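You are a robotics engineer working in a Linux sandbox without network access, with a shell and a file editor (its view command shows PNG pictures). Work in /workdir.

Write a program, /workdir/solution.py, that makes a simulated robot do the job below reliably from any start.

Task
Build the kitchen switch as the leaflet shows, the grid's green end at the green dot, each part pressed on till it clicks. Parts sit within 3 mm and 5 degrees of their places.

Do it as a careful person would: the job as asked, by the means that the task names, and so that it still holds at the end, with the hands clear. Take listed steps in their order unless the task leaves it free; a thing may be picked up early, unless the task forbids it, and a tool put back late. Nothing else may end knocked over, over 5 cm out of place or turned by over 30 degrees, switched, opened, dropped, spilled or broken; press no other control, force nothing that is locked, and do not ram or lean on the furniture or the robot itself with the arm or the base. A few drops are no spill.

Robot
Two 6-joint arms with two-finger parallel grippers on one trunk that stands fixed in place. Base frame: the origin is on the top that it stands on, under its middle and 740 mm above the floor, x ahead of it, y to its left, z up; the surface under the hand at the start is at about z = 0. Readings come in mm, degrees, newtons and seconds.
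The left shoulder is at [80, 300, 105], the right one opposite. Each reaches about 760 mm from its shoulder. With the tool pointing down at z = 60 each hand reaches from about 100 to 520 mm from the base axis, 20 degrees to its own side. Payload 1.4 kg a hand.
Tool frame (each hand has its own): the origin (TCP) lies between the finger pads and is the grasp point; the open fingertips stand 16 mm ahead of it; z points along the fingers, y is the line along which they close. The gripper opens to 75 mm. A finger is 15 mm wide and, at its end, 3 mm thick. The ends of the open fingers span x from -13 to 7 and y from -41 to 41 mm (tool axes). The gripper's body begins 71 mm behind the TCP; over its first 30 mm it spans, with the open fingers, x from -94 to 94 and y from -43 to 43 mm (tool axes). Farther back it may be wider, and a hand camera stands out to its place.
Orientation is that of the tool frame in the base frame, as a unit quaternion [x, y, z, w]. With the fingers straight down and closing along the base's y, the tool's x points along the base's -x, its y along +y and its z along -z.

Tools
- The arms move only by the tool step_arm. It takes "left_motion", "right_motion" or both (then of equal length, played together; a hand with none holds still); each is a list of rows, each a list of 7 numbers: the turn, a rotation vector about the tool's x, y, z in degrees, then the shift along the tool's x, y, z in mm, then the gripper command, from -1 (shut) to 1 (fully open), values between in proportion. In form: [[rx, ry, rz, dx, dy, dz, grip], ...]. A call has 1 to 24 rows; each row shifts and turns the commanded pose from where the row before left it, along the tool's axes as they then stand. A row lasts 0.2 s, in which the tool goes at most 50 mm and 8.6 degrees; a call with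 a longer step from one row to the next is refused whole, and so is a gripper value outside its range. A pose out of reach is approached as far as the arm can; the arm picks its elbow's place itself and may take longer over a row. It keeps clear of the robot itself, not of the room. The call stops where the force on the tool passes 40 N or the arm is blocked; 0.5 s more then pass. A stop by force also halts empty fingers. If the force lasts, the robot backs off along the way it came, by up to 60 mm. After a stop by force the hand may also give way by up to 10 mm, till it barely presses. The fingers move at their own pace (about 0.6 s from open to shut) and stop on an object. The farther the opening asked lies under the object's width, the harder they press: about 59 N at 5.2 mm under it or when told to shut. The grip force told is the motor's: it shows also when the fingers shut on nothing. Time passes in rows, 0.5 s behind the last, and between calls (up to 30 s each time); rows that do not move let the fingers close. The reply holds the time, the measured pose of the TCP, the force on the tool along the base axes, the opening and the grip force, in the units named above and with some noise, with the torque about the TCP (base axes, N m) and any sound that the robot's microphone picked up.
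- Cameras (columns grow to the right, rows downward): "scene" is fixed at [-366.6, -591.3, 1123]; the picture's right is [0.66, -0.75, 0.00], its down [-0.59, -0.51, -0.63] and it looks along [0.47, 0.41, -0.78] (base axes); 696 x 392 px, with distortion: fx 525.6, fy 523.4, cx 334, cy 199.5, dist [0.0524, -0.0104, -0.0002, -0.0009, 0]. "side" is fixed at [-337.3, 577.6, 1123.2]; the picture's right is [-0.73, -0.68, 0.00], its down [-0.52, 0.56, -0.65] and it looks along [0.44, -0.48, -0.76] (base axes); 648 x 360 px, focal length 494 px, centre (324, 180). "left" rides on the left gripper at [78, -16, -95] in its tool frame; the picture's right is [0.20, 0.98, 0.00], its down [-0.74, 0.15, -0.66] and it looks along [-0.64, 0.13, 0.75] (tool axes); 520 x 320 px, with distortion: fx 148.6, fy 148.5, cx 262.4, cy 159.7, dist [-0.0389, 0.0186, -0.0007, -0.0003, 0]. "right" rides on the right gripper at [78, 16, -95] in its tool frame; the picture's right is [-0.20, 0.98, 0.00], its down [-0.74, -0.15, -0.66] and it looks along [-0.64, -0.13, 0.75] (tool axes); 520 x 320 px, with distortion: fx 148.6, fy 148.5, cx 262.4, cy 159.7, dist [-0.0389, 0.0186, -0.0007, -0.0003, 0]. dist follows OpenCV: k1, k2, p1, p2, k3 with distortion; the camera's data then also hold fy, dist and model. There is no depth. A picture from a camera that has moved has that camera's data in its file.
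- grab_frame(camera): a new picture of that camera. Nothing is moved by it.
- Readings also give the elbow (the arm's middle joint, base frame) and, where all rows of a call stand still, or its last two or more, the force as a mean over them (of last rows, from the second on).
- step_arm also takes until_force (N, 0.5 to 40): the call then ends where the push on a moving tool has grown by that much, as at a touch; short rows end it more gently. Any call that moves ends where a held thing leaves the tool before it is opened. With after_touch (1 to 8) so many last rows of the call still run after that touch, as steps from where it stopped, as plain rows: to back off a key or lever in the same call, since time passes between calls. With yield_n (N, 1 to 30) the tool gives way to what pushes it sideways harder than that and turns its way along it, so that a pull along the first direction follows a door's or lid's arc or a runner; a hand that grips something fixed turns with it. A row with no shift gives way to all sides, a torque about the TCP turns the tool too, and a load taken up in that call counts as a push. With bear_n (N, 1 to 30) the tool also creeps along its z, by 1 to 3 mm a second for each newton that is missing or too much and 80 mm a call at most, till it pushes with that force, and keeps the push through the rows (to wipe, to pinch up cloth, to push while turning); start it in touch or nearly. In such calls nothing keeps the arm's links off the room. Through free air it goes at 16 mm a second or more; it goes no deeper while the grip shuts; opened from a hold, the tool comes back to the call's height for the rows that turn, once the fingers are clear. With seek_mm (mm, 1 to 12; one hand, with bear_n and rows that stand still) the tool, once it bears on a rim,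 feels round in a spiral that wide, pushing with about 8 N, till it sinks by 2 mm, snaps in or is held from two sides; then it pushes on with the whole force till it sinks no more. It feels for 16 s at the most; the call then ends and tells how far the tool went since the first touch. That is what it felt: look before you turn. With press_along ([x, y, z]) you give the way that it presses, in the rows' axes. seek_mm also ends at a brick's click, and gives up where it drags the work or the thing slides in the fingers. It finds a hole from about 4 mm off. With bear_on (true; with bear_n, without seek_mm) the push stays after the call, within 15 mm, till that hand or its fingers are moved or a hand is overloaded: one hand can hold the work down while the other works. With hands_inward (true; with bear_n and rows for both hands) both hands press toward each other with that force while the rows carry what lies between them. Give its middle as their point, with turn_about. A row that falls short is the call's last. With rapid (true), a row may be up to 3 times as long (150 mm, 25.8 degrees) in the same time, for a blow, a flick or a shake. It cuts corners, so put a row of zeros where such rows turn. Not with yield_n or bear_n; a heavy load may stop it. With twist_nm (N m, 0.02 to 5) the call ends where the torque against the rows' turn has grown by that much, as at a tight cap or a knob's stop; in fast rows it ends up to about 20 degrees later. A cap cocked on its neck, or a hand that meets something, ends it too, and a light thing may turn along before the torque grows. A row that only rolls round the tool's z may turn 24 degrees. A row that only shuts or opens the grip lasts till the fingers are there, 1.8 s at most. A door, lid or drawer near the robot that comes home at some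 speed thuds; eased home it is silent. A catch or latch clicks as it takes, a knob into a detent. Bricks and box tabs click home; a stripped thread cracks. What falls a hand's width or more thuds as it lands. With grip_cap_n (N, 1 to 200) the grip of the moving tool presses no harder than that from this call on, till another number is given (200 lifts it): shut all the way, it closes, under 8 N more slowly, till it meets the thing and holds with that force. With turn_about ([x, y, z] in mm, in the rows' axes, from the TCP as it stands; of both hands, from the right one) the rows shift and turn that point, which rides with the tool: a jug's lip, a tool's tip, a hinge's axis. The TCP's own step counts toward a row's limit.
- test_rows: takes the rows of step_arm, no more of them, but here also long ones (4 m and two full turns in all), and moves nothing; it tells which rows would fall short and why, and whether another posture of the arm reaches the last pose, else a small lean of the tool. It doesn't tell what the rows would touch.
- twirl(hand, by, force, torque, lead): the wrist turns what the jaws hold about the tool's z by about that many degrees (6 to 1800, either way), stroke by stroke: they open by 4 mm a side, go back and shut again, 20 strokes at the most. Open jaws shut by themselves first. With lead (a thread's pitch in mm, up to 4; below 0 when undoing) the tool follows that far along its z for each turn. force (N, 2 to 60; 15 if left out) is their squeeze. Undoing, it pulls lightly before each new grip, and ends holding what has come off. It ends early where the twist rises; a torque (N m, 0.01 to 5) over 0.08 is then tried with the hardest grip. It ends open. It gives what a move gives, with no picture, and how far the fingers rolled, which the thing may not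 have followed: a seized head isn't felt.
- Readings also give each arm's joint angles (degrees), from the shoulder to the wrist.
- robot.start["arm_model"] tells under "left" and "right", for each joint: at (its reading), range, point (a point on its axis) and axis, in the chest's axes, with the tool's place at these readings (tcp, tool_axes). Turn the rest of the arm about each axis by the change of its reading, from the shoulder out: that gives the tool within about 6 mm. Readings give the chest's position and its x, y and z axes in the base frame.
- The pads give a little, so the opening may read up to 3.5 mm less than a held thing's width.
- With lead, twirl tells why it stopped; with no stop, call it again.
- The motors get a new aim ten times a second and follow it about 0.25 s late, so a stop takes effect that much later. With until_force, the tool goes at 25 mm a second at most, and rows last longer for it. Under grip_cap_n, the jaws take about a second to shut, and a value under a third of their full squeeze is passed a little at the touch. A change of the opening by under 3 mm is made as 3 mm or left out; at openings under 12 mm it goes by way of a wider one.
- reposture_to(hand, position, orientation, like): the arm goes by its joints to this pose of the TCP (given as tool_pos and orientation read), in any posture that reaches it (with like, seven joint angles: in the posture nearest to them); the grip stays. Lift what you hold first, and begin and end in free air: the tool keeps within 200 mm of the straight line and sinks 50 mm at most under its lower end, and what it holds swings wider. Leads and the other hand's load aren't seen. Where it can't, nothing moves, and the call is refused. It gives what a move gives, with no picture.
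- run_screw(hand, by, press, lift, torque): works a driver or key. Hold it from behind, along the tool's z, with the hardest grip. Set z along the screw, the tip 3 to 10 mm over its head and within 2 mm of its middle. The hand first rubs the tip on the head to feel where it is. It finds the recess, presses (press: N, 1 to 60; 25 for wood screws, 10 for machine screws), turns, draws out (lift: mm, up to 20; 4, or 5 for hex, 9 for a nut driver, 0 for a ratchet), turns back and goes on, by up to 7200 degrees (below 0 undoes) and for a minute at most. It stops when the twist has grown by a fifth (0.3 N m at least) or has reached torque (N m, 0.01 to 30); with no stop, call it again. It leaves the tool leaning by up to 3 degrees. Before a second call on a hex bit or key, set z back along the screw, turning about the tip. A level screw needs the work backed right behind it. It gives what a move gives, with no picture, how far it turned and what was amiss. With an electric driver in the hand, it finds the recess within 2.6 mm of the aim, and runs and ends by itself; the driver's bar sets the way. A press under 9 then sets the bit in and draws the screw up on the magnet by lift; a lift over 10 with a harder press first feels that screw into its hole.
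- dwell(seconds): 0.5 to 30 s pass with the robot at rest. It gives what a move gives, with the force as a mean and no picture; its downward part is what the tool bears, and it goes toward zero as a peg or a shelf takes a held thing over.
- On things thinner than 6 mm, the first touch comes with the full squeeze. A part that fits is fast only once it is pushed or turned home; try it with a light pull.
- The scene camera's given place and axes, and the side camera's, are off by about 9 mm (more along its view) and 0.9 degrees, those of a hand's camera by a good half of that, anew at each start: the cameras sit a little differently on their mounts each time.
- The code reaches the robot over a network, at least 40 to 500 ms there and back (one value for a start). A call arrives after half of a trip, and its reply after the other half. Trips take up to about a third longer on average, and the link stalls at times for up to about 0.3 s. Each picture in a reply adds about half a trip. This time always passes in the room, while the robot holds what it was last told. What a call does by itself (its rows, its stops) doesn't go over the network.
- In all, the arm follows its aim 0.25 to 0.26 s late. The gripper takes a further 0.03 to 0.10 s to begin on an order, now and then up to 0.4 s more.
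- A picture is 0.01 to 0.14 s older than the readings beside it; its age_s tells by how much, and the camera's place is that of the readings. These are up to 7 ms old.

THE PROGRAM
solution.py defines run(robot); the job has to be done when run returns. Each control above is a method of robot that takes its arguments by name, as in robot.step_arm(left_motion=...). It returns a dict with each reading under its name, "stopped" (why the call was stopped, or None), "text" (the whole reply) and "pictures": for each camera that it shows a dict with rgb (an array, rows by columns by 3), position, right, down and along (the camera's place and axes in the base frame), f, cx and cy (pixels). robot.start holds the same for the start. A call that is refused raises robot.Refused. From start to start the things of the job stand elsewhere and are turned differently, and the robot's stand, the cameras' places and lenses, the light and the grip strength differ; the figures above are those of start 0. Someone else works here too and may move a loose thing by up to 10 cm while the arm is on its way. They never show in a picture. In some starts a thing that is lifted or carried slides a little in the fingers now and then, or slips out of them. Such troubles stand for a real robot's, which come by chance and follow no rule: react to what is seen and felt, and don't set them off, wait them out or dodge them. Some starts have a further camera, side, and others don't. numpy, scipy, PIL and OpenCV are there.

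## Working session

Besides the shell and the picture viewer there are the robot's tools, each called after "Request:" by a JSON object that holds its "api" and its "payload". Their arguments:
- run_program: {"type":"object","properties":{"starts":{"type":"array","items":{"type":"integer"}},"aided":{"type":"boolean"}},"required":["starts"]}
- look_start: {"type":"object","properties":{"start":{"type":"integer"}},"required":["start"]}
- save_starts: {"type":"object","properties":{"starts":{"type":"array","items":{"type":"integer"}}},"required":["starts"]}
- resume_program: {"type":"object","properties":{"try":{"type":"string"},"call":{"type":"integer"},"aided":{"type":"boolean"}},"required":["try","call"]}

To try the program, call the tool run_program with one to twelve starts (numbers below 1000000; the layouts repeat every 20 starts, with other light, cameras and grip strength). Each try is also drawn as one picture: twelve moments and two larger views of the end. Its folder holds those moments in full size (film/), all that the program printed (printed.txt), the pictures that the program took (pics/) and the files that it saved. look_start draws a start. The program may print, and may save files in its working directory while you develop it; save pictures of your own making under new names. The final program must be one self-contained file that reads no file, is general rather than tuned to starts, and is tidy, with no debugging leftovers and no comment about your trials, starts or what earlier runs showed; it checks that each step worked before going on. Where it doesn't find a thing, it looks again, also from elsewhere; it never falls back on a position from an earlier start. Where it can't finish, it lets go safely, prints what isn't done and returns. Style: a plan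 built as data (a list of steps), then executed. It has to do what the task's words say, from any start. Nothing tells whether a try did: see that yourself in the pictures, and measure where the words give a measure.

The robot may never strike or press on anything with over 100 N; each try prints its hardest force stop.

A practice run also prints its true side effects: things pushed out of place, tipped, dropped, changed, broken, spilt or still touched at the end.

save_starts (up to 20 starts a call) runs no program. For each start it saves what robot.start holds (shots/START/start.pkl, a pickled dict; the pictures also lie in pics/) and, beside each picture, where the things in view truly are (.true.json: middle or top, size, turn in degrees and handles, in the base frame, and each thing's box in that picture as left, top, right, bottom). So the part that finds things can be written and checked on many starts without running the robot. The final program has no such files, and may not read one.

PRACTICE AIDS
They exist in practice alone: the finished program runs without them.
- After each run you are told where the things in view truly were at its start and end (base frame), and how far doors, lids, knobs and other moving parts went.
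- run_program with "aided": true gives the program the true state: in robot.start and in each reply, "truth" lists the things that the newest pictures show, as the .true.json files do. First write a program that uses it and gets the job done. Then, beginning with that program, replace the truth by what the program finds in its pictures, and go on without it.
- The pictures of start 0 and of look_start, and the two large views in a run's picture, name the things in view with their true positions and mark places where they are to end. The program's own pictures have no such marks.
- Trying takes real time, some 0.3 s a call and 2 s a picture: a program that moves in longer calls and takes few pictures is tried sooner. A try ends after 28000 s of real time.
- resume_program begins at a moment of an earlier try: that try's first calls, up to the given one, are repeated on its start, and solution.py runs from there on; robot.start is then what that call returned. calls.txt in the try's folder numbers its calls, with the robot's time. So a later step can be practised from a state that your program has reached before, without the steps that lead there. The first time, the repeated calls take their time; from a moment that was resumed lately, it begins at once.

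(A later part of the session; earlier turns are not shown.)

```bash
cd /workdir; cat src/s6_arm.py
```

```text
from s5_search import *  # DEV


# ----------------------------------------------------------------------------------- arms

# An arm's errors: joint offsets, flex per N m, play, the camera's seat and the arm's stand.
OFFSETS, FLEX, PLAY, SEAT, STAND = (slice(6 * i, 6 * i + 6) for i in range(5))
USUAL_ERRORS = np.concatenate([[0, 0.25, -0.65, 0, 0, 0], [0, 0.055, 0.12, 0.36, 0.9, 0], [-0.07, -0.03, -0.02, -0.02, -0.02, -0.01],
                               np.zeros(12)])
ERROR_SIZES = np.concatenate([[1.8, 0.7, 0.7, 2.2, 2.2, 2.5], [0.01, 0.04, 0.1, 0.2, 0.25, 0.2], np.full(6, 0.04),
                              [4.5, 4, 5.5, 0.5, 0.5, 0.5], [1, 1, 1, 0.25, 0.25, 0.1]])
USUAL_FRICTION = np.array([0.55, 1.05, 1.0, 0.85, 0.9, 0.8])
USUAL_LOADS = np.array([0, 8.5, 5.3, 0.4, 0, 0])
STIFFNESS = np.array([1.4, 1.4, 1.4, 0.175, 0.175, 0.175])
LANDING_SCATTER = 0.14
SHOULDER = np.eye(6)[1]
PARKED = np.array([-20.0, 0, 82, 82, 90, 0])
SWEEPS = ((0, -8), (1, -12), (0, -32), (1, -30), (0, 10), (1, 0), (0, -20))


LAND = []  # DEV
def note(*a): print(*a, file=open("notes.txt", "a"))  # DEV
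class Trouble(Exception):
    """A step went wrong in a way that a new attempt may mend."""


class NoWay(Trouble):
    """There is no clear way to a posture."""


def rotation_of(quaternion):
    axis, w = np.array(quaternion[:3]), quaternion[3]
    return turn(*unit(axis) * 2 * np.degrees(np.arctan2(np.linalg.norm(axis), w)))


def quaternion_of(pose):
    vector = np.radians(untwist(pose)[3:])
    half = np.linalg.norm(vector) / 2
    return [*map(float, unit(vector) * np.sin(half)), float(np.cos(half))]


def turn_slopes(axes, pivots, point):
    """Shift of a point and turn for one degree about each axis."""
    return np.hstack([np.radians(np.cross(axes, point - pivots)), axes]).T


def twist_slopes(frame, pivot, point):
    """The same for a twist along a frame's axes."""
    axes = frame[:3, :3].T
    return np.hstack([np.pad(axes.T, ((0, 3), (0, 0))), turn_slopes(axes, pivot, point)])


def jacobian(side, q, point):
    frames = links(side, q)
    return turn_slopes(world_axes(side, frames), frames[:, :3, 3], point)


def moved_by(motion, side, joints):
    """The joint angles at which the tool has made a motion."""
    moved = inverse(side, motion @ forward(side, joints))
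    return joints if np.isnan(moved).any() else moved


class Posture:
    """What the motors read, and which way each joint turned last."""

    def __init__(self, side, joints, ways):
        self.side, self.joints, self.ways = side, joints, ways
        self.torques = gravity_torques(side, joints)

    def true_joints(self, errors):
        return self.joints + errors[OFFSETS] + errors[FLEX] * self.torques + errors[PLAY] * self.ways

    def tool(self, errors):
        return twist(errors[STAND], shoulder(self.side)) @ forward(self.side, self.true_joints(errors))


def camera_seat(side, errors):
    return twist(errors[SEAT], MOUNTS[side][:3, 3]) @ MOUNTS[side]


class HandView(View):
    """A hand camera's picture, placed by its arm's calibration."""

    def __init__(self, picture, arm):
        super().__init__(picture, None)
        self.arm, self.posture, self.opening = arm, arm.posture, arm.opening
        self.place()

    def place(self):
        self.seat = camera_seat(self.arm.side, self.arm.errors)
        self.tool = self.posture.tool(self.arm.errors)
        self.pose = self.tool @ self.seat
        self.wood = self.wood if self.arm.wood is None else self.arm.wood
        self.blinds = [(hand_blind(round(self.opening), 1.5), inv(self.seat))]

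    def slopes(self, point):
        """How each of the arm's errors twists the camera about a point."""
        side = self.arm.side
        joints = jacobian(side, self.posture.true_joints(self.arm.errors), point)
        return np.hstack([joints, joints * self.posture.torques, joints * self.posture.ways,
                          twist_slopes(self.tool, self.pose[:3, 3], point), twist_slopes(np.eye(4), shoulder(side), point)])


class Drag:
    """Learns how far each joint trails its aim, by the way it turns and the load that it bears."""

    def __init__(self, side):
        self.side = side
        self.weights = np.outer(USUAL_FRICTION, (0, 1, 0, 0))
        self.doubt = np.tile(np.diag(np.square([0.3, 0.2, 0.2, 0.15])), (6, 1, 1))

    def features(self, joints, ways):
        loads = (gravity_torques(self.side, joints) - USUAL_LOADS) / (1, 3, 1.5, 0.7, 0.5, 1)
        return np.column_stack([np.ones(6), ways * np.ones(6), loads, ways * loads])

    def leads(self, joints, ways):
        """The leads that turn the joints; with no way, those at which they are as loath to turn either way."""
        return (self.weights * self.features(joints, ways)).sum(1)

    def learn(self, joints, ways, misses, distance):
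        self.doubt[:, 0, 0] += 0.002 + 0.0006 * min(distance, 40)
        for j, row in enumerate(self.features(joints, ways)):
            if ways[j]:
                gain = self.doubt[j] @ row / (row @ self.doubt[j] @ row + LANDING_SCATTER ** 2)
                self.weights[j] += gain * np.clip(misses[j], -0.7, 0.7)
                self.doubt[j] -= np.outer(gain, row @ self.doubt[j])


class Arm:
    """One arm: its readings, its calibration and joint moves that allow for friction.

    The readings are told in a frame that is a little off the motors' own: `base` leads from it to theirs.
    """

    def __init__(self, robot, name):
        self.robot, self.name, self.side = robot, name, SIDES[name]
        self.errors, self.base = USUAL_ERRORS.copy(), np.eye(4)
        self.drag = Drag(self.side)
        self.posture, self.wood, self.clicks = None, None, 0
        self.held, self.grasp, self.held_width, self.loose_opening = None, None, 0.0, FULL_OPENING
        self.read(robot.start)
        self.aim, self.asked_opening = self.joints, FULL_OPENING

    def read(self, reply):
        reading = {key: np.array(reply[f"{self.name}_{key}"])
                   for key in ("joint angles", "tool_pos", "orientation", "opening", "force")}
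        joints = np.delete(reading["joint angles"], 2)
        tool = forward(self.side, joints)
        miss = np.concatenate([reading["tool_pos"] - tool[:3, 3],
                               untwist(rotation_of(reading["orientation"]) @ inv(tool))[3:]])
        slopes, trust = jacobian(self.side, joints, tool[:3, 3]), spread(0.1, 0.1, 0.1, 0.07, 0.07, 0.07)
        self.told = joints + np.linalg.solve(slopes.T @ trust @ slopes + spread(*[0.05] * 6), slopes.T @ trust @ miss)
        joints = moved_by(self.base, self.side, self.told)
        ways = np.zeros(6) if self.posture is None else np.clip(self.posture.ways + (joints - self.joints) / 0.15, -1, 1)
        self.posture, self.joints = Posture(self.side, joints, ways), joints
        self.opening, self.force = float(reading["opening"]), reading["force"]
        self.listen(reply)

    def listen(self, reply):
        sounds = [line for line in reply["text"].splitlines() if line.startswith("heard")]
        self.clicks += any("snap" in line or "click" in line for line in sounds)
        for line in reply.get("text", "").splitlines():  # DEV
            if not line.startswith(("t:", "left_", "right_", "chest", "left joints", "right joints", "camera", "picture", "taken", "stops so")): note("   >>", line[:200])  # DEV

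    @property
    def tool(self):
        return self.posture.tool(self.errors)

    @property
    def parked(self):
        return np.abs(self.joints - PARKED).max() < 3

    def tool_at(self, joints):
        return Posture(self.side, joints, np.zeros(6)).tool(self.errors)

    def joints_for(self, tool):
        """The readings at which the tool truly has this pose."""
        true = inverse(self.side, inv(twist(self.errors[STAND], shoulder(self.side))) @ tool)
        if np.isnan(true).any():
            return true
        joints = true - self.errors[OFFSETS]
        return joints - self.errors[FLEX] * gravity_torques(self.side, joints)

    def leeway(self, joints):
        """How far a posture is from the limits, which hold for the joints as they are told."""
        return min(joint_room(moved_by(inv(self.base), self.side, joints)), joint_room(joints) + 2)

    def look(self):
        reply = self.robot.grab_frame(camera=self.name)
        self.listen(reply)
        return HandView(reply["pictures"][self.name], self)

    def resync(self):
        """Sets the commanded pose to where the arm is."""
        tool = forward(self.side, self.told)
        self.aim = self.joints
        try:
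            self.read(self.robot.reposture_to(hand=self.name, position=tool[:3, 3].tolist(), orientation=quaternion_of(tool),
                                              like=np.insert(self.told, 2, 0).tolist()))
        except self.robot.Refused:
            pass

    def find_base(self):
        """Turns single joints of the parked arm; friction holds the others, so in the motors' frame they stand still."""
        def base(x):
            return twist(np.r_[x, 0], shoulder(self.side))

        def misses(x):
            turns = [np.delete(np.diff([moved_by(base(x), self.side, told) for told in ends], axis=0), j) for j, ends in sweeps]
            return np.concatenate([*np.divide(turns, 0.08), x / (25, 25, 25, 3, 3)])

        sweeps, x = [], np.zeros(5)
        for joint, angle in SWEEPS:
            before, step = self.told, np.eye(6)[joint] * (angle - self.joints[joint])
            path = self.timed([self.joints, self.joints + step], 25)
            self.send([self.aimed(row, np.sign(step)) for row in (*path, path[-1], path[-1])])
            sweeps.append((joint, (before, self.told)))
            x = least_squares(misses, x, loss="cauchy", x_scale=(5, 5, 5, 1, 1)).x
            change, self.base = base(x) @ inv(self.base), base(x)
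            self.aim, self.joints = (moved_by(change, self.side, joints) for joints in (self.aim, self.joints))
            note("  base", x, np.abs(misses(x)).max(), misses(x)[-10:-5])  # DEV
        self.relax()

    def send(self, aims, **options):
        """Plays joint aims as rows; returns the last reply."""
        grip, steps = 2 * self.asked_opening / FULL_OPENING - 1, []
        for before, aim in zip([self.aim, *aims], aims):
            distance, angle = apart(forward(self.side, before), forward(self.side, aim))
            steps += list(np.linspace(before, aim, int(max(distance / 44, angle / 7.5)) + 2)[1:])
        for first in range(0, len(steps), 24):
            rows = []
            for aim in steps[first:first + 24]:
                step = untwist(inv(forward(self.side, self.aim)) @ forward(self.side, aim))
                rows.append([*step[3:].tolist(), *step[:3].tolist(), float(grip)])
                self.aim = aim
            reply = self.robot.step_arm(**{self.name + "_motion": rows}, **options)
            self.read(reply)
            if "out of reach" in reply["text"]: note("   SHORT", np.round(steps[first:first + 24], 1).tolist(), self.joints, self.told); print(np.round(steps[first:first + 24], 1), self.joints, self.told)  # DEV
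            if reply["stopped"] or "out of reach" in reply["text"]:
                self.resync()
            self.feel_load()
            if reply["stopped"]:
                break
            if "out of reach" in reply["text"]:
                raise NoWay(f"the {self.name} arm fell short of its path")
        return reply

    def feel_load(self):
        if self.held and self.opening < self.held_width - 6:
            part, self.held = self.held, None
            part.pose = self.tool @ self.grasp
            part.lose()
            raise Trouble(f"the {part.name} slipped out of the fingers")

    def timed(self, path, speed):
        """Rows along a joint path that start and end gently; speed in mm a row."""
        tools = [forward(self.side, q) for q in path]
        steps = [max(distance, 5.5 * angle) for distance, angle in map(apart, tools, tools[1:])]
        along = np.concatenate([[0], np.cumsum(steps)])
        count = int(along[-1] / speed) + 3
        pace = np.minimum(np.minimum(np.arange(count), np.arange(count)[::-1]) + 0.6, 2.2)
        marks = np.cumsum(pace) / pace.sum() * along[-1]
        return np.column_stack([np.interp(marks, along, column) for column in np.transpose(path)])

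    def aimed(self, joints, ways=0):
        return joints + self.drag.leads(joints, ways)

    def follow(self, path, speed=30.0, free=True):
        """Moves through joint readings, each joint aimed ahead by its friction; then relaxes."""
        start = self.joints
        rows = self.timed([start, *path], speed)
        ways, aims, stuck_at, turned_at = np.zeros(6), [], start, start
        for i, row in enumerate(rows):
            ahead = rows[min(i + 1, len(rows) - 1)] - stuck_at
            turning = (np.abs(ahead) > 0.1) & (np.sign(ahead) != ways)
            ways, turned_at = np.where(turning, np.sign(ahead), ways), np.where(turning, stuck_at, turned_at)
            stuck_at = np.where(ways * (row - stuck_at) > 0, row, stuck_at)
            aims.append(self.aimed(row, ways))
        reply = self.send(aims + [aims[-1]] * 2 + [self.aimed(rows[-1])] * 2)
        if free and not reply["stopped"]:
            LAND.append(("follow", self.side, rows[-1], ways * (np.abs(rows[-1] - turned_at) > 0.8), rows[-1] - self.joints, aims[-1] - self.joints))  # DEV
            self.drag.learn(rows[-1], ways * (np.abs(rows[-1] - turned_at) > 0.8), rows[-1] - self.joints, np.abs(rows[-1] - start).max())
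        return reply

    def raised(self, joints, height):
        """The posture from which the shoulder alone lowers the tool by that height."""
        rate = jacobian(self.side, joints, forward(self.side, joints)[:3, 3])[2, 1]
        return joints + SHOULDER * height / min(rate, -1.5)

    def lift(self, height):
        return self.follow([self.raised(self.joints, height)], 14, free=False)

    def nudge(self, step, ways):
        """Turns some joints by a little: as they stick and jump, they are backed off and come up anew."""
        target = self.joints + step
        back = self.aimed(target - 1.3 * ways, -ways)
        run = [self.aimed(target - left * ways, ways) for left in (0.9, 0.35, 0, 0, 0)]
        self.send([back, back, *run, self.aimed(target)])
        LAND.append(("nudge", self.side, target, ways, target - self.joints, run[-1] - self.joints))  # DEV
        self.drag.learn(target, ways, target - self.joints, 0)

    def line_up(self, goal, points, tolerance):
        """Nudges joints till the shoulder alone would bring some points of the hand to their goal.

        Returns the posture that the shoulder has to complete.
        """
        spots = apply(self.tool_at(goal), points)
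        slopes = np.vstack([jacobian(self.side, goal + self.errors[OFFSETS], spot)[:3] for spot in spots]) / np.sqrt(len(spots))
        sinking = slopes[2::3].sum(0) / slopes[2::3, 1].sum()
        slopes = slopes - np.outer(slopes[:, 1], sinking)
        groups = [list(group) for count in range(1, 6) for group in itertools.combinations((0, 2, 3, 4, 5), count)]
        for count in range(12):
            miss = slopes @ (self.joints - goal)
            if np.linalg.norm(miss) < tolerance * (1 + count / 12):
                break
            options = []
            for group in groups:
                step = np.zeros(6)
                step[group] = -np.linalg.lstsq(slopes[:, group], miss, rcond=None)[0]
                scatter = np.linalg.norm(slopes[:, group]) * LANDING_SCATTER
                options.append((np.linalg.norm(miss + slopes @ step) ** 2 + 0.4 * scatter ** 2, step))
            step = min(options, key=lambda option: option[0])[1]
            self.nudge(step, np.where(np.abs(step) > 0.7, np.sign(step), (step != 0) * np.where(sinking < -0.05, -1, 1)))
        note("   land", count, "%.2f" % np.linalg.norm(miss))  # DEV
        return self.joints + SHOULDER * (goal[1] - self.joints[1] - sinking @ ((self.joints - goal) * (1 - SHOULDER)))

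    def lower(self, joints):
        """Turns only the shoulder to its angle in a posture; the aim stays ahead."""
        path = self.timed([self.joints, self.joints + SHOULDER * (joints - self.joints)], 10)
        return self.send([self.aimed(row, SHOULDER) for row in (*path, path[-1], path[-1])])

    def descend(self, joints, tolerance):
        """Lowers the hand by the shoulder to within some mm of a posture, unless it meets something."""
        self.lower(joints)
        per_mm = (joints - self.raised(joints, 1))[1]
        for _ in range(4):
            step = SHOULDER * (joints - self.joints)
            if not tolerance * per_mm < abs(step[1]) < max(1.2, 6 * per_mm):
                break
            self.nudge(step, SHOULDER)
        was, aim = self.joints, self.aim  # DEV
        self.relax()
        note("   descend", was - joints, "lead", aim - was, "relax", self.joints - was, "%.2f" % per_mm)  # DEV

    def relax(self):
        rest = self.aimed(self.joints)
        if np.abs(self.aim - rest).max() > 0.5:
            self.send([(self.aim + rest) / 2, rest, rest])

    def strained(self, joints, point, force):
        """The aim beyond a posture that it takes to push a point down with a force."""
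        torques = -force * np.degrees(jacobian(self.side, joints + self.errors[OFFSETS], point)[2]) / 1000
        return self.aimed(joints, SHOULDER) + torques / STIFFNESS

    def bear(self, joints, point, force):
        aim = self.strained(joints, point, force)
        return self.send([*np.linspace(self.aim, aim, 4)[1:], aim])

    def set_opening(self, opening, **options):
        self.asked_opening = opening
        return self.send([self.aim], **options)

    def balls(self, joints, opening):
        """Balls that cover the hand and those that cover the arm up to it, in the room."""
        tool = self.tool_at(joints)
        hand = hand_balls(self.side, round(opening))
        hand = np.vstack([hand, hand[-2:] + (*self.errors[SEAT][:3], 0)])
        frames = links(self.side, joints + self.errors[OFFSETS])
        wrist = [(*apply(frames[3], (x, 0, z)), 42) for x, z in ((0, 0), (WRIST, 0), (WRIST, 50))]
        forearm = [(*apply(frames[2], (x, 0, 55)), 38) for x in range(0, 220, 40)]
        upper = [(*apply(frames[1], (0, 0, z)), 45) for z in range(0, 280, 38)]
        return np.column_stack([apply(tool, hand[:, :3]), hand[:, 3]]), np.array(wrist + forearm), np.array(upper)
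```

```bash
cd /workdir; cat src/s12_scout.py src/s3_models.py
```

```text
from s11_plan import *  # DEV
def shot(*a, **k): pass  # DEV


# -------------------------------------------------------------------------- keeping track

RIGID = spread(0.05, 0.05, 0.05, 0.02, 0.02, 0.02)


class Scout:
    """Keeps track of the block and the parts, which someone may move at any time."""

    def __init__(self, robot, room, parts):
        self.robot, self.room, self.parts = robot, room, parts
        self.block, self.boards = None, {}

    @property
    def frame_board(self):
        return self.boards[self.room.arms[0]]

    def map_room(self):
        """Calibrates both arms and finds all things, from scratch."""
        room = self.room
        room.things, room.unseen = [], True
        for arm in room.arms:
            arm.errors = USUAL_ERRORS.copy()
            arm.resync()
            room.park(arm)
            arm.find_base()
        survey = Survey(self.robot, room)
        survey.find_block()
        for arm in room.arms:
            survey.calibrate(arm)
            survey.find_board(arm)
        survey.find_leaflet()
        room.things += self.parts
        room.unseen, self.block, self.boards = False, survey.block, survey.boards
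        for arm, board in survey.boards.items():
            self.recognise([part for part in self.parts if part.hand == arm.name], survey.overviews[arm], board.middle, 220)

    def blockers(self, *but):
        """What may hide a part; set a little lower, so that nothing hides what stands on it."""
        return [(shape, shift(0, 0, -1.5) @ pose) for shape, pose in self.room.obstacles(but)]

    def arm_for(self, point):
        arm = self.room.arms[int(point[1] < 0)]
        self.room.make_room_for(arm)
        return arm

    def recognise(self, parts, views, middle, reach):
        grid = np.stack(np.meshgrid(*[np.linspace(-reach, reach, 15)] * 2), axis=-1).reshape(-1, 2) + middle[:2]
        heights = support_heights(grid, self.room.obstacles(self.parts))
        supports = [level for level in (0, BOARD_TOP, BLOCK_TOP, BLOCK_TOP + 10) if (np.abs(heights - level) < 4).any()]
        evidence = Evidence(views, middle[:2] - reach, middle[:2] + reach, 2)
        recognise(parts, evidence, supports, self.blockers(*parts, *self.boards.values()), self.block)
        for part in parts: note("  recognised", part.name, "%.2f" % getattr(part, "merit", -1), None if part.pose is None else (part.middle, round(angle_between(part.pose[:3, 2], UP))))  # DEV

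    def overview(self, middle):
        arm = self.arm_for(middle)
        return self.room.tour(arm, self.room.viewpoints(arm, middle * (1, 1, 0) + 15 * UP, (190, 230), 8, 14, 70))

    def refind(self, thing, views, widely=True):
        """Fits a thing that stands on the table anew; tells whether it was seen."""
        others = [(shape, pose) for shape, pose in self.blockers(thing) if shape is not LEAFLET]
        fit = Fit(thing.shape, thing.pose, views, STANDING, NEAR, others)
        if widely and fit.score < 0.35:
            evidence = Evidence(views, thing.pose[:2, 3] - 260, thing.pose[:2, 3] + 260, 3)
            attitude = shift(*-thing.pose[:3, 3]) @ thing.pose
            found = evidence.search(thing.shape, [attitude @ yaw for yaw in yaws(-88, 90, 4)], 3)
            rival = max((Fit(thing.shape, pose, views, STANDING, WIDE, others) for _, pose in found), key=lambda fit: fit.score)
            fit = rival if rival.score > 1.3 * fit.score else fit
        note("  refind", thing.name, "%.2f" % fit.score, untwist(inv(thing.pose) @ fit.pose))  # DEV
        if fit.score > 0.15:
            motion = stood(fit.pose) @ inv(thing.pose)
            for each in [part for part in self.parts if part.pose is not None and part.offered and thing is self.block] + [thing]:
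                each.pose = motion @ each.pose
        return fit.score > 0.15

    def find_block(self):
        if not self.refind(self.block, self.overview(self.block.middle)):
            raise Trouble("the block is no longer where it was")

    def search(self, part):
        """Looks for a lost part where it was seen last, then all over the table."""
        places = [(x, y, 0) for y in (0, 200, -200, 400, -400) for x in (380, 200)]
        near = self.boards[self.room.arms[part.hand == "right"]].middle if part.last_seen is None else part.last_seen
        for middle in [near] + sorted(np.array(places), key=lambda place: np.linalg.norm(place - near)):
            views = self.overview(middle)
            if len(views) < 3:
                continue
            for thing in (self.block, *self.boards.values()):
                if np.linalg.norm(thing.middle - middle) < 200:
                    self.refind(thing, views)
            self.check_round(middle, views)
            self.recognise([each for each in self.parts if each.pose is None and not each.fitted], views, middle, 170)
            if part.pose is not None:
                return
        raise Trouble(f"the {part.name} wasn't found")

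    def check_round(self, middle, views, but=()):
        """Forgets the places of those parts near a point that the views should show and don't."""
        gone = []
        for part in self.parts:
            if part.pose is None or part in but or np.linalg.norm(part.middle - middle) > 130 + part.shape.radius:
                continue
            others = self.blockers(part)
            showing = [view for view in views if Match(view, part.shape, part.pose, 3, others).share > 0.6]
            if showing:
                sight = Sight(part, part.pose, best_views(showing, part.shape, part.pose, 4, others), others)
                if sight.merit < 0.6 * LEAST_MERIT:
                    note("  gone", part.name, sight.merit)  # DEV
                    part.lose()
                    gone.append(part)
        return gone

    def inspect(self, part):
        """Finds a part's exact pose from close by, and makes sure of what lies round it."""
        if part.pose is None:
            self.search(part)
        middle, arm = part.middle, self.arm_for(part.middle)
        views = []
        for distances in np.array([(105, 135), (135, 190)]) + 0.7 * part.shape.radius:
            if len(views) < 3:
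                views += self.room.tour(arm, self.room.viewpoints(arm, middle, distances, 4 - len(views), 30, margin=14))
        if len(views) < 2:
            part.lose()
            raise Trouble(f"the {part.name} can't be seen from close by")
        if np.linalg.norm(middle - self.block.middle) < 130 and not self.refind(self.block, views, False):
            self.find_block()
        if part.shape is GRID and not part.offered:
            self.refind(self.frame_board, views, False)
        self.recognise([part], views, middle, part.shape.radius + 30)
        if part.pose is None:
            raise Trouble(f"the {part.name} is no longer where it was")
        if part.shape is KNOB and not part.in_place(self.block, part.pose):
            self.find_bore(part, arm, views)
        shot("inspect", views[:3], [(part.shape, part.pose)])  # DEV
        gone = self.check_round(middle, views, [part])
        if gone:
            self.recognise(gone, views + self.overview(gone[0].last_seen), gone[0].last_seen, 170)

    def find_bore(self, knob, arm, views):
        """Tells the knob's ends apart, if need be by looking along it."""
        def askew(joints):
            return -abs(unit((arm.tool_at(joints) @ MOUNTS[arm.side])[:3, 3] - knob.middle) @ knob.pose[:3, 2])

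        if abs(bore_vote(views, knob.pose)) < 0.8:
            postures = self.room.viewpoints(arm, knob.middle, (115, 150), 20, 40, margin=14)
            views = views + self.room.tour(arm, sorted(postures, key=askew)[:2])
        if bore_vote(views, knob.pose) < 0:
            knob.pose = knob.pose @ END_OVER_END
        note("  bore vote", bore_vote(views, knob.pose))  # DEV

    def wedged(self, part):
        """Whether a part is the grid and sits between the ribs of its board, which clamp it."""
        pose = inv(self.frame_board.pose) @ part.pose
        return part.shape is GRID and (np.abs(pose[:3, 3] - (0, 45, 15)) < (12, 40, 7)).all() and abs(pose[0, 0]) > 0.985

    def board_follows(self, grid, taken_from, view):
        """Whether a view shows the board hanging on the lifted grid rather than standing on the table."""
        board, others = self.frame_board, [(grid.shape, grid.pose), (self.block.shape, self.block.pose)]
        stands = Fit(board.shape, board.pose, [view], STANDING, WIDE, others, slack=RIGID)
        hangs = Fit(board.shape, grid.pose @ inv(taken_from) @ board.pose, [view], spread(3, 3, 3, 4, 4, 2), WIDE, others, slack=RIGID)
        note("   board stands %.2f hangs %.2f" % (stands.score, hangs.score))  # DEV
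        return hangs.score > max(1.5 * stands.score, 0.15)

    def block_in(self, view, others=()):
        """The block's pose as one view has it, which takes up what is left of that arm's errors."""
        trust = spread(3, 3, 0.8, 0.3, 0.3, 1.5)
        fit = Fit(self.block.shape, self.block.pose, [view], trust, NEAR, others, slack=RIGID)
        note("   block %.2f" % fit.score, untwist(inv(self.block.pose) @ fit.pose))  # DEV
        if fit.score < 0.15:
            self.find_block()
            raise Trouble("the block has moved")
        return fit.pose

    def add_to_block(self, part):
        part.fitted, part.offered, part.pose = True, False, None
        solids = self.block.shape.solids + [solid.placed(part.seat) for solid in part.shape.solids]
        self.block.shape = Shape(solids, 2.5)
from s2_solid import *  # DEV


BOARD_TOP, BLOCK_TOP = 9.0, 45.0

BLOCK = Shape(ring("beige", (230, 140), (117.6, 45.6), 32, BLOCK_TOP) + ring("wood", (230, 140), (117.6, 45.6), 0, 32)
              + ring("grey", (117.6, 45.6), (111.6, 39.6), 0, BLOCK_TOP) + [box("grey", 111.6, 39.6, 0, 9)]
              + [drum("green", (15.6, BLOCK_TOP), (15.6, BLOCK_TOP + 0.1), at=(-92, 0))], 3)
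MODULE_BOARD = Shape([box("wood", 200, 220, 1, BOARD_TOP)]
                     + [wall.placed(shift(55, 50, 0)) for wall in ring("wood", (32, 40), (10.6, 18.4), BOARD_TOP, 25)], 3)
FRAME_BOARD = Shape([box("wood", 200, 220, 1, BOARD_TOP)]
                    + [box("wood", 8, 60, BOARD_TOP, 17, (k * 55.4, 45)) for k in (-1, 1)], 3)
LEAFLET = Shape([Solid("white", [(x, y + thick, z) for x in (-210, 210) for y, z in ((0, 0), (143, 264)) for thick in (0, 3)])], 6)


def module(paint, top):
    """A module, its origin under its flange."""
    return Shape([loft("dark", (16.8, 23.8, -23.85), (21.1, 28.1, -18.9), (21.1, 28.1, 0)), box(paint, 22.8, 37.5, 0, 2.3)] + top, 1.5, 2)


HEAD, HEAD_TOP, PITCH = (22.8, 29.7), 13.3, 24.5
WINDOWS = (3 * PITCH + 21.6, 28.5)
DIMMER = module("white", [box("white", *HEAD, 2.3, HEAD_TOP), drum("metal", (5.8, HEAD_TOP), (5.8, 21.2), (2.6, 24), sides=18)])
BLACK_SWITCH, RED_SWITCH = (module(paint, [box(paint, *HEAD, 2.3, HEAD_TOP), box(paint, 15.8, 23.8, HEAD_TOP, 15.8)])
                            for paint in ("dark", "red"))
FUSE_MODULE = module("blue", ring("blue", HEAD, (10.2, 18.4), 2.3, HEAD_TOP))
CARRIER = Shape([box("yellow", 14.4, 23.7, 0, 8.2), loft("yellow", (5.8, 14.3, -14.8), (9.7, 18.2, -11.8), (9.7, 18.2, 0))], 1.2, 2)
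KNOB = Shape([drum("white", (21.1, 0), (21.1, 15.6), sides=24)], 1.5, 24)
GRID = Shape(ring("grey", (127, 48.1), WINDOWS, 0, 8) + ring("grey", (111, 39), WINDOWS, -5, 0)
             + [box("grey", PITCH - 21.6, WINDOWS[1], -3.5, 8, (k * PITCH, 0)) for k in (-1, 0, 1)]
             + [box("green", 12.8, 40, 8, 8.1, (-57, 0))], 2.5)
COVER = Shape(ring("white", (146.2, 58.4), (97.5, 30.7), 11.6, 13.6) + ring("white", (146.2, 58.4), (140, 52), 0, 11.6), 2.5, 2)

# The hand, in the tool's frame. A finger's levels: z, far x, inner y and outer y beyond half the opening.
FINGER = np.array([(15.5, -1, -0.85, 3.1), (6.8, -11.4, -0.25, 4.1), (-11.2, -29.6, 0.95, 7.5),
                   (-53.3, -68, 3.8, 25.4), (-75, -94, 5.3, 25.4)])
FINGER_FRONT = 5.8
FINGER_BACK = np.array([(16, -5), (6.8, -12), (-11.2, -30), (-41, -58), (-53, -94)])
MOUNTS = {1: shift(78, -16, -94.5) @ turn(-34.35, -28, 74.7), -1: shift(78, 16, -94.5) @ turn(-29.5, -36.3, 96.85)}
FULL_OPENING = 75.0


def finger_back(z):
    """The far x up to which a finger may touch things."""
    return np.interp(-z, -FINGER_BACK[:, 0], FINGER_BACK[:, 1])


def finger_solids(opening, levels, grown=0.0):
    return [Solid("dark", [(x, k * (opening / 2 + y), z + grown) for z, back, inner, outer in pair
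                           for x in (back - grown, FINGER_FRONT + grown) for y in (inner - grown, outer + grown)])
            for k in (-1, 1) for pair in zip(levels, levels[1:])]


@lru_cache(maxsize=8)
def finger_outline(opening):
    """The fingers with only those edges that their own camera sees well."""
    shape = Shape(finger_solids(opening, FINGER[:-1]), 2)
    place, along = shape.lines[:2]
    keep = ((place[:, 0] > -5) | (place[:, 2] > -36)) & ((np.abs(along[:, 2]) > 0.3) | (place[:, 2] > 12))
    shape.lines = [column[keep] for column in shape.lines]
    return shape


@lru_cache(maxsize=64)
def hand_blind(opening, grown):
    """What of the hand blocks its camera's sight."""
    return Shape(finger_solids(opening, FINGER, grown) + [box("dark", 104, 150, -200, -68, (-42, 0))], 9)


@lru_cache(maxsize=256)
def hand_balls(side, opening):
    """Balls (x, y, z, radius) that cover the hand, with more to spare far from its tip."""
    balls = []
    for z in (16, 13, 10, 6.5, 3, -1, -5, -10, -16, -23, -31, -41, -53, -65, -75):
        inner, outer = (np.interp(-z, -FINGER[:, 0], FINGER[:, i]) for i in (2, 3))
        count = 2 + int((FINGER_FRONT - finger_back(z)) / (6 - min(z, 0) / 5))
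        balls += [(x, k * (opening / 2 + y), z, 0) for x in np.linspace(finger_back(z), FINGER_FRONT + 0.5, count)
                  for y in (max(inner, 0), outer) for k in (-1, 1)]
    balls += [(x, y, z, 4) for x in (-90, -74, -58) for y in np.linspace(-40, 40, 7) for z in (-57, -70)]
    balls += [(x, y, -86, 16) for x in np.linspace(-78, -2, 5) for y in np.linspace(-32, 32, 4)]
    balls += [(-44, 0, z, 36) for z in (-115, -140, -165)]
    housing = apply(MOUNTS[side], (0, 0, -14))
    balls += [(*housing + (np.array([-15, 0, -125]) - housing) * t, 9) for t in (0.25, 0.42, 0.6, 0.8)]
    balls += [(*apply(MOUNTS[side], (0, 0, z)), 16) for z in (-7, -22)]
    balls = np.array(balls)
    balls[:, 3] += 0.025 * np.linalg.norm(balls[:, :3] - (0, 0, 10), axis=1)
    return balls
```

```bash
cd /workdir; cat src/s4_view.py src/s7_room.py; cat dev/live.py
```

```text
from s3_models import *  # DEV


# ------------------------------------------------------------------------------- pictures

ZOOM = 2
EDGE_BIAS = 0.4
VIEW_SLACK = spread(0.5, 0.5, 0.5, 0.2, 0.2, 0.2)
WIDE, NEAR, FINE = (24, 16, 12, 8, 6, 4, 3), (10, 8, 6, 4, 3, 3), (4, 3, 3)


@lru_cache(maxsize=8)
def lens_maps(fx, fy, cx, cy, dist, width, height):
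    lens = np.array([[fx, 0, cx - 0.5], [0, fy, cy - 0.5], [0, 0, 1]])
    ideal = np.array([[fx * ZOOM, 0, cx * ZOOM - 0.5], [0, fx * ZOOM, cy * ZOOM - 0.5], [0, 0, 1]])
    return cv2.initUndistortRectifyMap(lens, np.array(dist), None, ideal, (width * ZOOM, height * ZOOM), cv2.CV_32FC1)


class View:
    """An enlarged picture without distortion, its camera's pose and what blocks its sight."""

    def __init__(self, picture, pose, blinds=()):
        height, width = picture["rgb"].shape[:2]
        maps = lens_maps(picture["f"], picture.get("fy", picture["f"]), picture["cx"], picture["cy"],
                         tuple(picture.get("dist", [0.0] * 5)), width, height)
        self.image = cv2.remap(picture["rgb"], *maps, cv2.INTER_CUBIC, borderMode=cv2.BORDER_REPLICATE)
        self.focal = picture["f"] * ZOOM
        self.centre = np.array([picture["cx"], picture["cy"]]) * ZOOM - 0.5
        self.pose, self.blinds = pose, list(blinds)
        self.wood = np.median(picture["rgb"][::8, ::8], axis=(0, 1)) * (1.03, 0.95, 0.85)

    def pixels(self, points):
        """Where points, given in the camera's frame, lie in the picture."""
        return points[..., :2] / np.maximum(points[..., 2:], 1) * self.focal + self.centre

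    def colours(self, pixels):
        pixels = pixels.astype(np.float32)
        return cv2.remap(self.image, pixels, None, cv2.INTER_LINEAR, borderMode=cv2.BORDER_REPLICATE).astype(np.float32)

    @cached_property
    def soft(self):
        """The picture at half its size; a fourth channel tells where the sight is clear."""
        small = cv2.pyrDown(self.image)
        height, width = small.shape[:2]
        pixels = np.stack(np.meshgrid(np.arange(6, 2 * width, 16), np.arange(6, 2 * height, 16)), axis=-1)
        rays = np.dstack([(pixels - self.centre) / self.focal, np.ones(pixels.shape[:2])]) * 400
        clear = self.shows(rays.reshape(-1, 3), rim=0).reshape(pixels.shape[:2])
        return np.dstack([small, cv2.resize(cv2.erode(np.uint8(clear) * 255, np.ones((2, 2))), (width, height))])

    def shows(self, points, others=(), rim=6):
        """Which points, given in the camera's frame, are in the picture and not hidden."""
        pixels = self.pixels(points)
        seen = (points[:, 2] > 15) & ((pixels > rim) & (pixels < np.array(self.image.shape[1::-1]) - rim)).all(1)
        for shape, pose in self.blinds + [(shape, inv(self.pose) @ pose) for shape, pose in others]:
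            back = inv(pose)
            rays, middle = points[seen], apply(pose, shape.middle)
            foot = np.clip(rays @ middle / (rays ** 2).sum(1), 0, 1)
            near = np.flatnonzero(seen)[np.linalg.norm(rays * foot[:, None] - middle, axis=1) < shape.radius]
            seen[near] = ~shape.hides(apply(back, points[near]), back[:3, 3])
        return seen

    def edges(self, pixels, normals, reach):
        """Offsets and strengths of the picture's edges along each normal."""
        offsets = np.arange(-reach - 2.0, reach + 3)
        across = pixels[:, None] + normals[:, None] * offsets[:, None]
        along = normals[:, None, ::-1] * (1, -1)
        profile = sum(self.colours(across + along * k) for k in (-3, -1, 1, 3)) / 4
        slope = np.linalg.norm(profile[:, 2:] - profile[:, :-2], axis=2) / np.sqrt(profile[:, 1:-1].mean(2) + 15)
        a, b, c = slope[:, :-2], slope[:, 1:-1], slope[:, 2:]
        peak = (b > a) & (b >= c)
        return offsets[2:-2] + peak * 0.5 * (a - c) / np.minimum(a - 2 * b + c, -1e-6), peak * b ** 2 / (b ** 2 + 1)


class Match:
    """The edges that one view shows near the outline of a shape at a pose."""

    def __init__(self, view, shape, pose, reach, others=()):
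        self.shape, self.pose = shape, pose
        local = inv(view.pose) @ pose
        place, along, weight = shape.outline(inv(local)[:3, 3])
        self.blur = (inv(local)[:3, 3] - shape.middle) * EDGE_BIAS / shape.radius
        points = apply(local, place)
        seen = view.shows(points, others)
        self.share = weight[seen].sum() / max(weight.sum(), 1e-9)
        self.place, points = place[seen], points[seen]
        pixels = view.pixels(points)
        tangent = (view.pixels(points + along[seen] @ local[:3, :3].T * 0.1) - pixels) * 10
        length = np.linalg.norm(tangent, axis=1) + 1e-9
        normals = tangent[:, ::-1] * (-1, 1) / length[:, None]
        self.weight = weight[seen] * length / ZOOM
        self.offsets, self.strengths = view.edges(pixels, normals, reach) if seen.any() else np.zeros((2, 0, 1))
        depth = points[:, 2:]
        slope = np.column_stack([normals, -(normals * points[:, :2]).sum(1) / depth[:, 0]]) * view.focal / depth
        slope = slope @ local[:3, :3]
        self.slopes = np.hstack([slope, np.radians(np.cross(self.place - shape.middle, slope))])

    def pull(self, pose, sigma, slack):
        """Information and gradient toward the best pose, where the view may be off by its slack.

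        Blurred edges make a small thing look larger or smaller, so its distance has further slack.
        """
        depth = slack[:, :3] @ self.blur
        slack = slack - np.outer(depth, depth) / (1 + depth[:3] @ self.blur)
        asked = own = untwist(inv(self.pose) @ pose, self.shape.middle)
        for _ in range(2):
            fits = self.strengths * np.exp(-0.5 * ((self.offsets - (self.slopes @ own)[:, None]) / sigma) ** 2)
            total = fits.sum(1)
            self.misses = (fits * self.offsets).sum(1) / (total + 1e-9)
            self.trust = self.weight * total / (total + 0.15) / (4 * sigma ** 2)
            self.information = self.slopes.T @ (self.slopes * self.trust[:, None])
            doubt = np.linalg.inv(self.information + slack)
            own = doubt @ (self.slopes.T @ (self.trust * self.misses) + slack @ asked)
        self.found = fits.max(1)
        return slack - slack @ doubt @ slack, slack @ (own - asked)


def sigmas(reach):
    return reach * np.array([0.5, 0.35, 0.25])


class Fit:
    """The pose near a first guess at which a shape's edges agree best with some views."""

    def __init__(self, shape, guess, views, trust, reaches=NEAR, others=(), centre=None, slack=VIEW_SLACK):
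        pose, centre = guess, guess if centre is None else centre
        for reach in reaches:
            self.matches = [Match(view, shape, pose, reach, others) for view in views]
            for sigma in sigmas(reach):
                pulls = [match.pull(pose, sigma, slack) for match in self.matches]
                self.information = sum(information for information, _ in pulls)
                gradient = sum(gradient for _, gradient in pulls) - trust @ untwist(inv(centre) @ pose, shape.middle)
                pose = pose @ twist(np.linalg.solve(self.information + trust, gradient), shape.middle)
        self.pose = pose

    @cached_property
    def score(self):
        """The share of the edges that were found, across that direction in which it is least."""
        normals, weight, found = (np.concatenate([getattr(match, key) for match in self.matches])
                                  for key in ("slopes", "weight", "found"))
        normals = normals[:, :3] / np.linalg.norm(normals[:, :3], axis=1, keepdims=True)
        moments = normals[:, :, None] * normals[:, None] + 0.03 * np.eye(3)
        return eigh(np.tensordot(weight * found, moments, 1), np.tensordot(weight, moments, 1) + 5 * np.eye(3))[0][0]
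from s6_arm import *  # DEV


# ------------------------------------------------------------------------ room and routes

class Thing:
    """Something on the table: its shape and, while known, its pose."""

    def __init__(self, name, shape, pose=None):
        self.name, self.shape, self.pose, self.last_seen = name, shape, pose, None

    @property
    def middle(self):
        return apply(self.pose, self.shape.middle)

    def lose(self):
        self.last_seen, self.pose = self.middle, None


ROBOT_FEET = Shape([drum("dark", (110, 0), (110, 900), sides=8)]
                   + [piece for y in (-300, 300) for piece in (drum("dark", (110, 0), (110, 150), at=(60, y), sides=8),
                                                               box("dark", 110, 230, 0, 25, (60, y)))], 50)
# Till the room has been seen, the hands keep above the work and out of the table's far side.
UNSEEN = Shape([box("dark", 2000, 2000, 0, 60), Solid("dark", [(x + 0.4 * z, y, z) for x in (425, 900)
                                                              for y in (-900, 900) for z in (0, 300)])], 50)
ROOMY = 40.0


def gap_to(balls, shape, pose):
    """The least distance of some balls from a shape, told up to ROOMY."""
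    near = np.linalg.norm(balls[:, :3] - apply(pose, shape.middle), axis=1) - balls[:, 3] < shape.radius + ROOMY
    gaps = shape.gaps(apply(inv(pose), balls[near, :3])).min(-1) - balls[near, 3]
    return gaps.min(initial=ROOMY)


def gap_between(some, others):
    distances = np.linalg.norm(some[:, None, :3] - others[:, :3], axis=2)
    return (distances - some[:, 3:] - others[:, 3]).min()


class Room:
    """What the arms have to keep clear of."""

    def __init__(self, arms):
        self.arms, self.things, self.unseen = arms, [], True

    @property
    def clicks(self):
        return sum(arm.clicks for arm in self.arms)

    def obstacles(self, but=()):
        held = [arm.held for arm in self.arms]
        known = [(thing.shape, thing.pose) for thing in self.things
                 if thing.pose is not None and thing not in but and thing not in held]
        return known + [(UNSEEN, np.eye(4))] * self.unseen

    def gauge(self, arm, opening=None, obstacles=None, load=None):
        """A function that tells how clear a posture is with the other arm parked; the load is (shape, pose in the hand)."""
        opening = arm.opening if opening is None else opening
        obstacles = self.obstacles() if obstacles is None else obstacles
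        other, = (each for each in self.arms if each is not arm)
        hand, *limbs = other.balls(PARKED, other.opening)
        other_balls = np.vstack([hand[::7] + (0, 0, 0, 15), hand[-11:], *limbs])
        cargo = np.zeros((0, 3)) if load is None else apply(load[1], load[0].lines[0][::3])

        def clearance(joints):
            if arm.leeway(joints) < 2:
                return -99.0
            hand, forearm, upper = arm.balls(joints, opening)
            coarse = np.vstack([hand[::15], hand[-31:], forearm[:3]])
            own = min(gap_between(coarse, upper), gap_between(np.vstack([coarse, forearm]), other_balls) - 10,
                      gap_to(coarse, ROBOT_FEET, np.eye(4)))
            balls = np.vstack([hand, forearm, np.pad(apply(arm.tool_at(joints), cargo), ((0, 0), (0, 1)))])
            return min(own - 5, (balls[:, 2] - balls[:, 3]).min(), *(gap_to(balls, *thing) for thing in obstacles))

        return clearance

    def route(self, arm, start, goal, margin):
        """A joint path to the goal, arched as little as will keep the margin."""
        clearance = self.gauge(arm, load=arm.held and (arm.held.shape, arm.grasp))
        t = np.linspace(0, 1, int(np.abs(goal - start).max() / 3) + 14)[:, None]
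        from_end = np.minimum(t, 1 - t)
        ends = np.where(t < 0.5, clearance(start), clearance(goal))
        needed = np.minimum(margin, ends - 1 + margin * from_end / 0.2)[:, 0]
        best = (-np.inf, None)
        for lift, stretch in sorted(itertools.product((0, 4, 9, 16, 26, 38, 52), (0, 8, 18, 32, -10, -22)), key=np.linalg.norm):
            wait = 0.15 if lift or stretch else 0.0
            path = start + (goal - start) * np.clip((t - wait) / (1 - 2 * wait), 0, 1)
            path = path - np.sin(np.minimum(from_end / 0.25, 1) * np.pi / 2) * (0, lift, stretch, 0, 0, 0)
            spare, detour = np.inf, 0.03 * np.hypot(lift, stretch)
            for joints, need in zip(path, needed):
                spare = min(spare, clearance(joints) - need)
                if spare < 0 and spare - detour < best[0]:
                    break
            if spare >= 0:
                return path
            best = max(best, (spare - detour, path), key=lambda pair: pair[0])
        if best[0] < -0.6 * margin:
            raise NoWay(f"the {arm.name} arm has no clear way")
        return best[1]

    def travel(self, arm, goal, margin=12.0):
        try:
            path = self.route(arm, arm.joints, goal, margin)
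        except NoWay:
            path = np.vstack([self.route(arm, arm.joints, PARKED, margin), self.route(arm, PARKED, goal, margin)])
        reply = arm.follow(path)
        if reply["stopped"]:
            raise Trouble(f"the {arm.name} arm was stopped on its way: {reply['stopped']}")

    def back_off(self, arm):
        """Lifts a hand that is close to something."""
        if not arm.parked and self.gauge(arm, load=arm.held and (arm.held.shape, arm.grasp))(arm.joints) < 10:
            arm.lift(40)

    def park(self, arm):
        if not arm.parked:
            self.travel(arm, PARKED)

    def make_room_for(self, arm):
        for other in self.arms:
            if other is not arm:
                self.park(other)

    def tour(self, arm, postures):
        """Views from those of some postures to which there is a way."""
        views = []
        for joints in postures:
            try:
                self.travel(arm, joints, 15)
            except NoWay:
                continue
            views.append(arm.look())
        return views

    def viewpoints(self, arm, target, distances, count, lean, scatter=0.0, margin=15.0):
        """Unlike postures from which the hand's camera sees a point or what lies round it, in a handy order."""
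        random, clearance = np.random.default_rng(len(self.things) + int(abs(arm.joints).sum())), self.gauge(arm)
        swing, found = bearing(target - shoulder(arm.side)), []
        for _ in range(150 * count):
            yaw, pitch, roll = random.uniform(-1, 1, 3) * (115, lean, lean)
            tool = turn(0, 0, swing + yaw) @ turn(0, pitch, 0) @ turn(roll, 0, 0) @ DOWNWARD
            sight = unit((random.uniform(-0.45, -0.25), random.uniform(-0.2, 0.2), 1)) * random.uniform(*distances)
            spot = target + random.uniform(-1, 1, 3) * (scatter, scatter, 0)
            tool[:3, 3] = spot - tool[:3, :3] @ (MOUNTS[arm.side][:3, 3] + sight)
            joints = arm.joints_for(tool)
            if arm.leeway(joints) > 4 and clearance(joints) >= margin:
                found.append(joints)
            if len(found) == 8 * count:
                break
        weights = np.array([1.5, 1.5, 1.5, 1, 1.5, 0.6])
        chosen = found[:1]
        while found and len(chosen) < count:
            chosen.append(max(found, key=lambda q: np.linalg.norm((q - chosen) * weights, axis=1).min()))
        ordered = [arm.joints]
        while chosen:
            ordered.append(chosen.pop(int(np.linalg.norm((chosen - ordered[-1]) * weights, axis=1).argmin())))
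        return ordered[1:]
"""DEV harness: logs, overlays, checkpoints."""
import os; os.environ['OMP_NUM_THREADS']=os.environ['OPENBLAS_NUM_THREADS']='1'
import sys,pickle,time,traceback;sys.path[:0]=['/workdir/src','/workdir/dev']
import s14_job,s13_fit,s12_scout,s6_arm
from s14_job import *
from dbg import draw
cv2.setNumThreads(1)
class Link:
    def __init__(s,robot): s.robot=robot; s.start=robot.start; s.Refused=robot.Refused; s.n=0; s.truth={}
    def __getstate__(s): return dict(n=s.n,truth=s.truth)
    def __setstate__(s,d): s.__dict__.update(d)
    def __getattr__(s,name):
        if name.startswith('__'): raise AttributeError(name)
        def call(**k):
            s.n+=1; r=getattr(s.robot,name)(**k)
            for t in r.get('truth',[]):
                o=s.truth.get(t['name'])
                if o and t['name']!=NAMES.get(NOW[0]) and 'centre' in t and 'centre' in o and np.linalg.norm(np.subtract(o['centre'],t['centre']))>4: note('MOVED',t['name'],o['centre'],t['centre'],o.get('yaw'),t.get('yaw'))
                s.truth[t['name']]=t
            return r
        return call
JOB=[None]; LINK=[None]; NOW=[None]
NAMES={'grid':'switch grid','dimmer':'dimmer module','black switch':'black switch module','red switch':'red switch module','fuse module':'fuse module','cover':'switch cover plate','fuse carrier':'fuse carrier','knob':'dimmer knob'}
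def shot(tag,views,items):
    os.makedirs('shots',exist_ok=True); n=LINK[0].n
    for i,v in enumerate(views):
        try: cv2.imwrite(f'shots/{n:04d}_{tag}{i}.jpg',draw(v,items,size=400,pad=30,text=f'{n} {tag}',gamma=.75,cropn=1))
        except Exception as e: pass
    if tag in SAVE: pickle.dump(([dict(jpg=cv2.imencode('.jpg',v.image,[1,96])[1],focal=v.focal,centre=v.centre,pose=v.pose,tool=v.tool,seat=v.seat,opening=v.opening,wood=v.wood) for v in views],[p for _,p in items]),open(f'shots/{n:04d}_{tag}.pkl','wb'))
    t=LINK[0].truth.get(NAMES.get(NOW[0]))
    if tag=='grasp' and t:
        c=np.array(t.get('centre',t.get('top'))); e=apply(items[0][1],items[0][0].middle); R=views[0].tool[:3,:3]
        note('   true-est(tool)',(c-e)@R,'in tool',apply(inv(views[0].tool),c),'down',-R[2])
        pickle.dump((NOW[0],t,JOB[0].fitter.known_before),open(f'shots/{n:04d}_truth.pk','wb'))
SAVE=("grasp","stands","inspect")
for m in (s12_scout,s13_fit): m.shot=shot
_note=s6_arm.note
def note(*a): _note('%4d'%LINK[0].n,*a)
for m in list(sys.modules.values()):
    if getattr(m,'note',None) is _note: m.note=note
def go(robot,resume=None,upto=99):
    first=0
    if resume:
        job,link,first=pickle.load(open(resume,'rb')); link.robot=robot; link.start=robot.start; link.Refused=robot.Refused
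        fresh={p.name:p for p in make_parts()}
        for n,p in job.parts.items(): p.__dict__.update({k:v for k,v in fresh[n].__dict__.items() if k not in('pose','fitted','last_seen','offered')})
    else: link=Link(robot); job=Job(link)
    LINK[0]=link; JOB[0]=job
    try:
        for i,step in list(enumerate(PLAN))[first:upto]:
            if i: pickle.dump((job,link,i),open(f'state_{i}_{link.n}.pkl','wb'))
            NOW[0]=step.subject
            if not job.attempt(step): print('FAILED',step); break
            if i==0:
                note('WORLD',job.scout.block.middle-link.truth['switch mounting block']['centre'],*[(a.errors[STAND],a.errors[OFFSETS]) for a in job.room.arms])
        job.attempt(LAST_STEP)
    except Exception: traceback.print_exc(limit=-3,file=sys.stdout)
    pickle.dump(s6_arm.LAND,open('land.pkl','wb')); print('cpu %.0f calls %d'%(time.process_time(),link.n))
```

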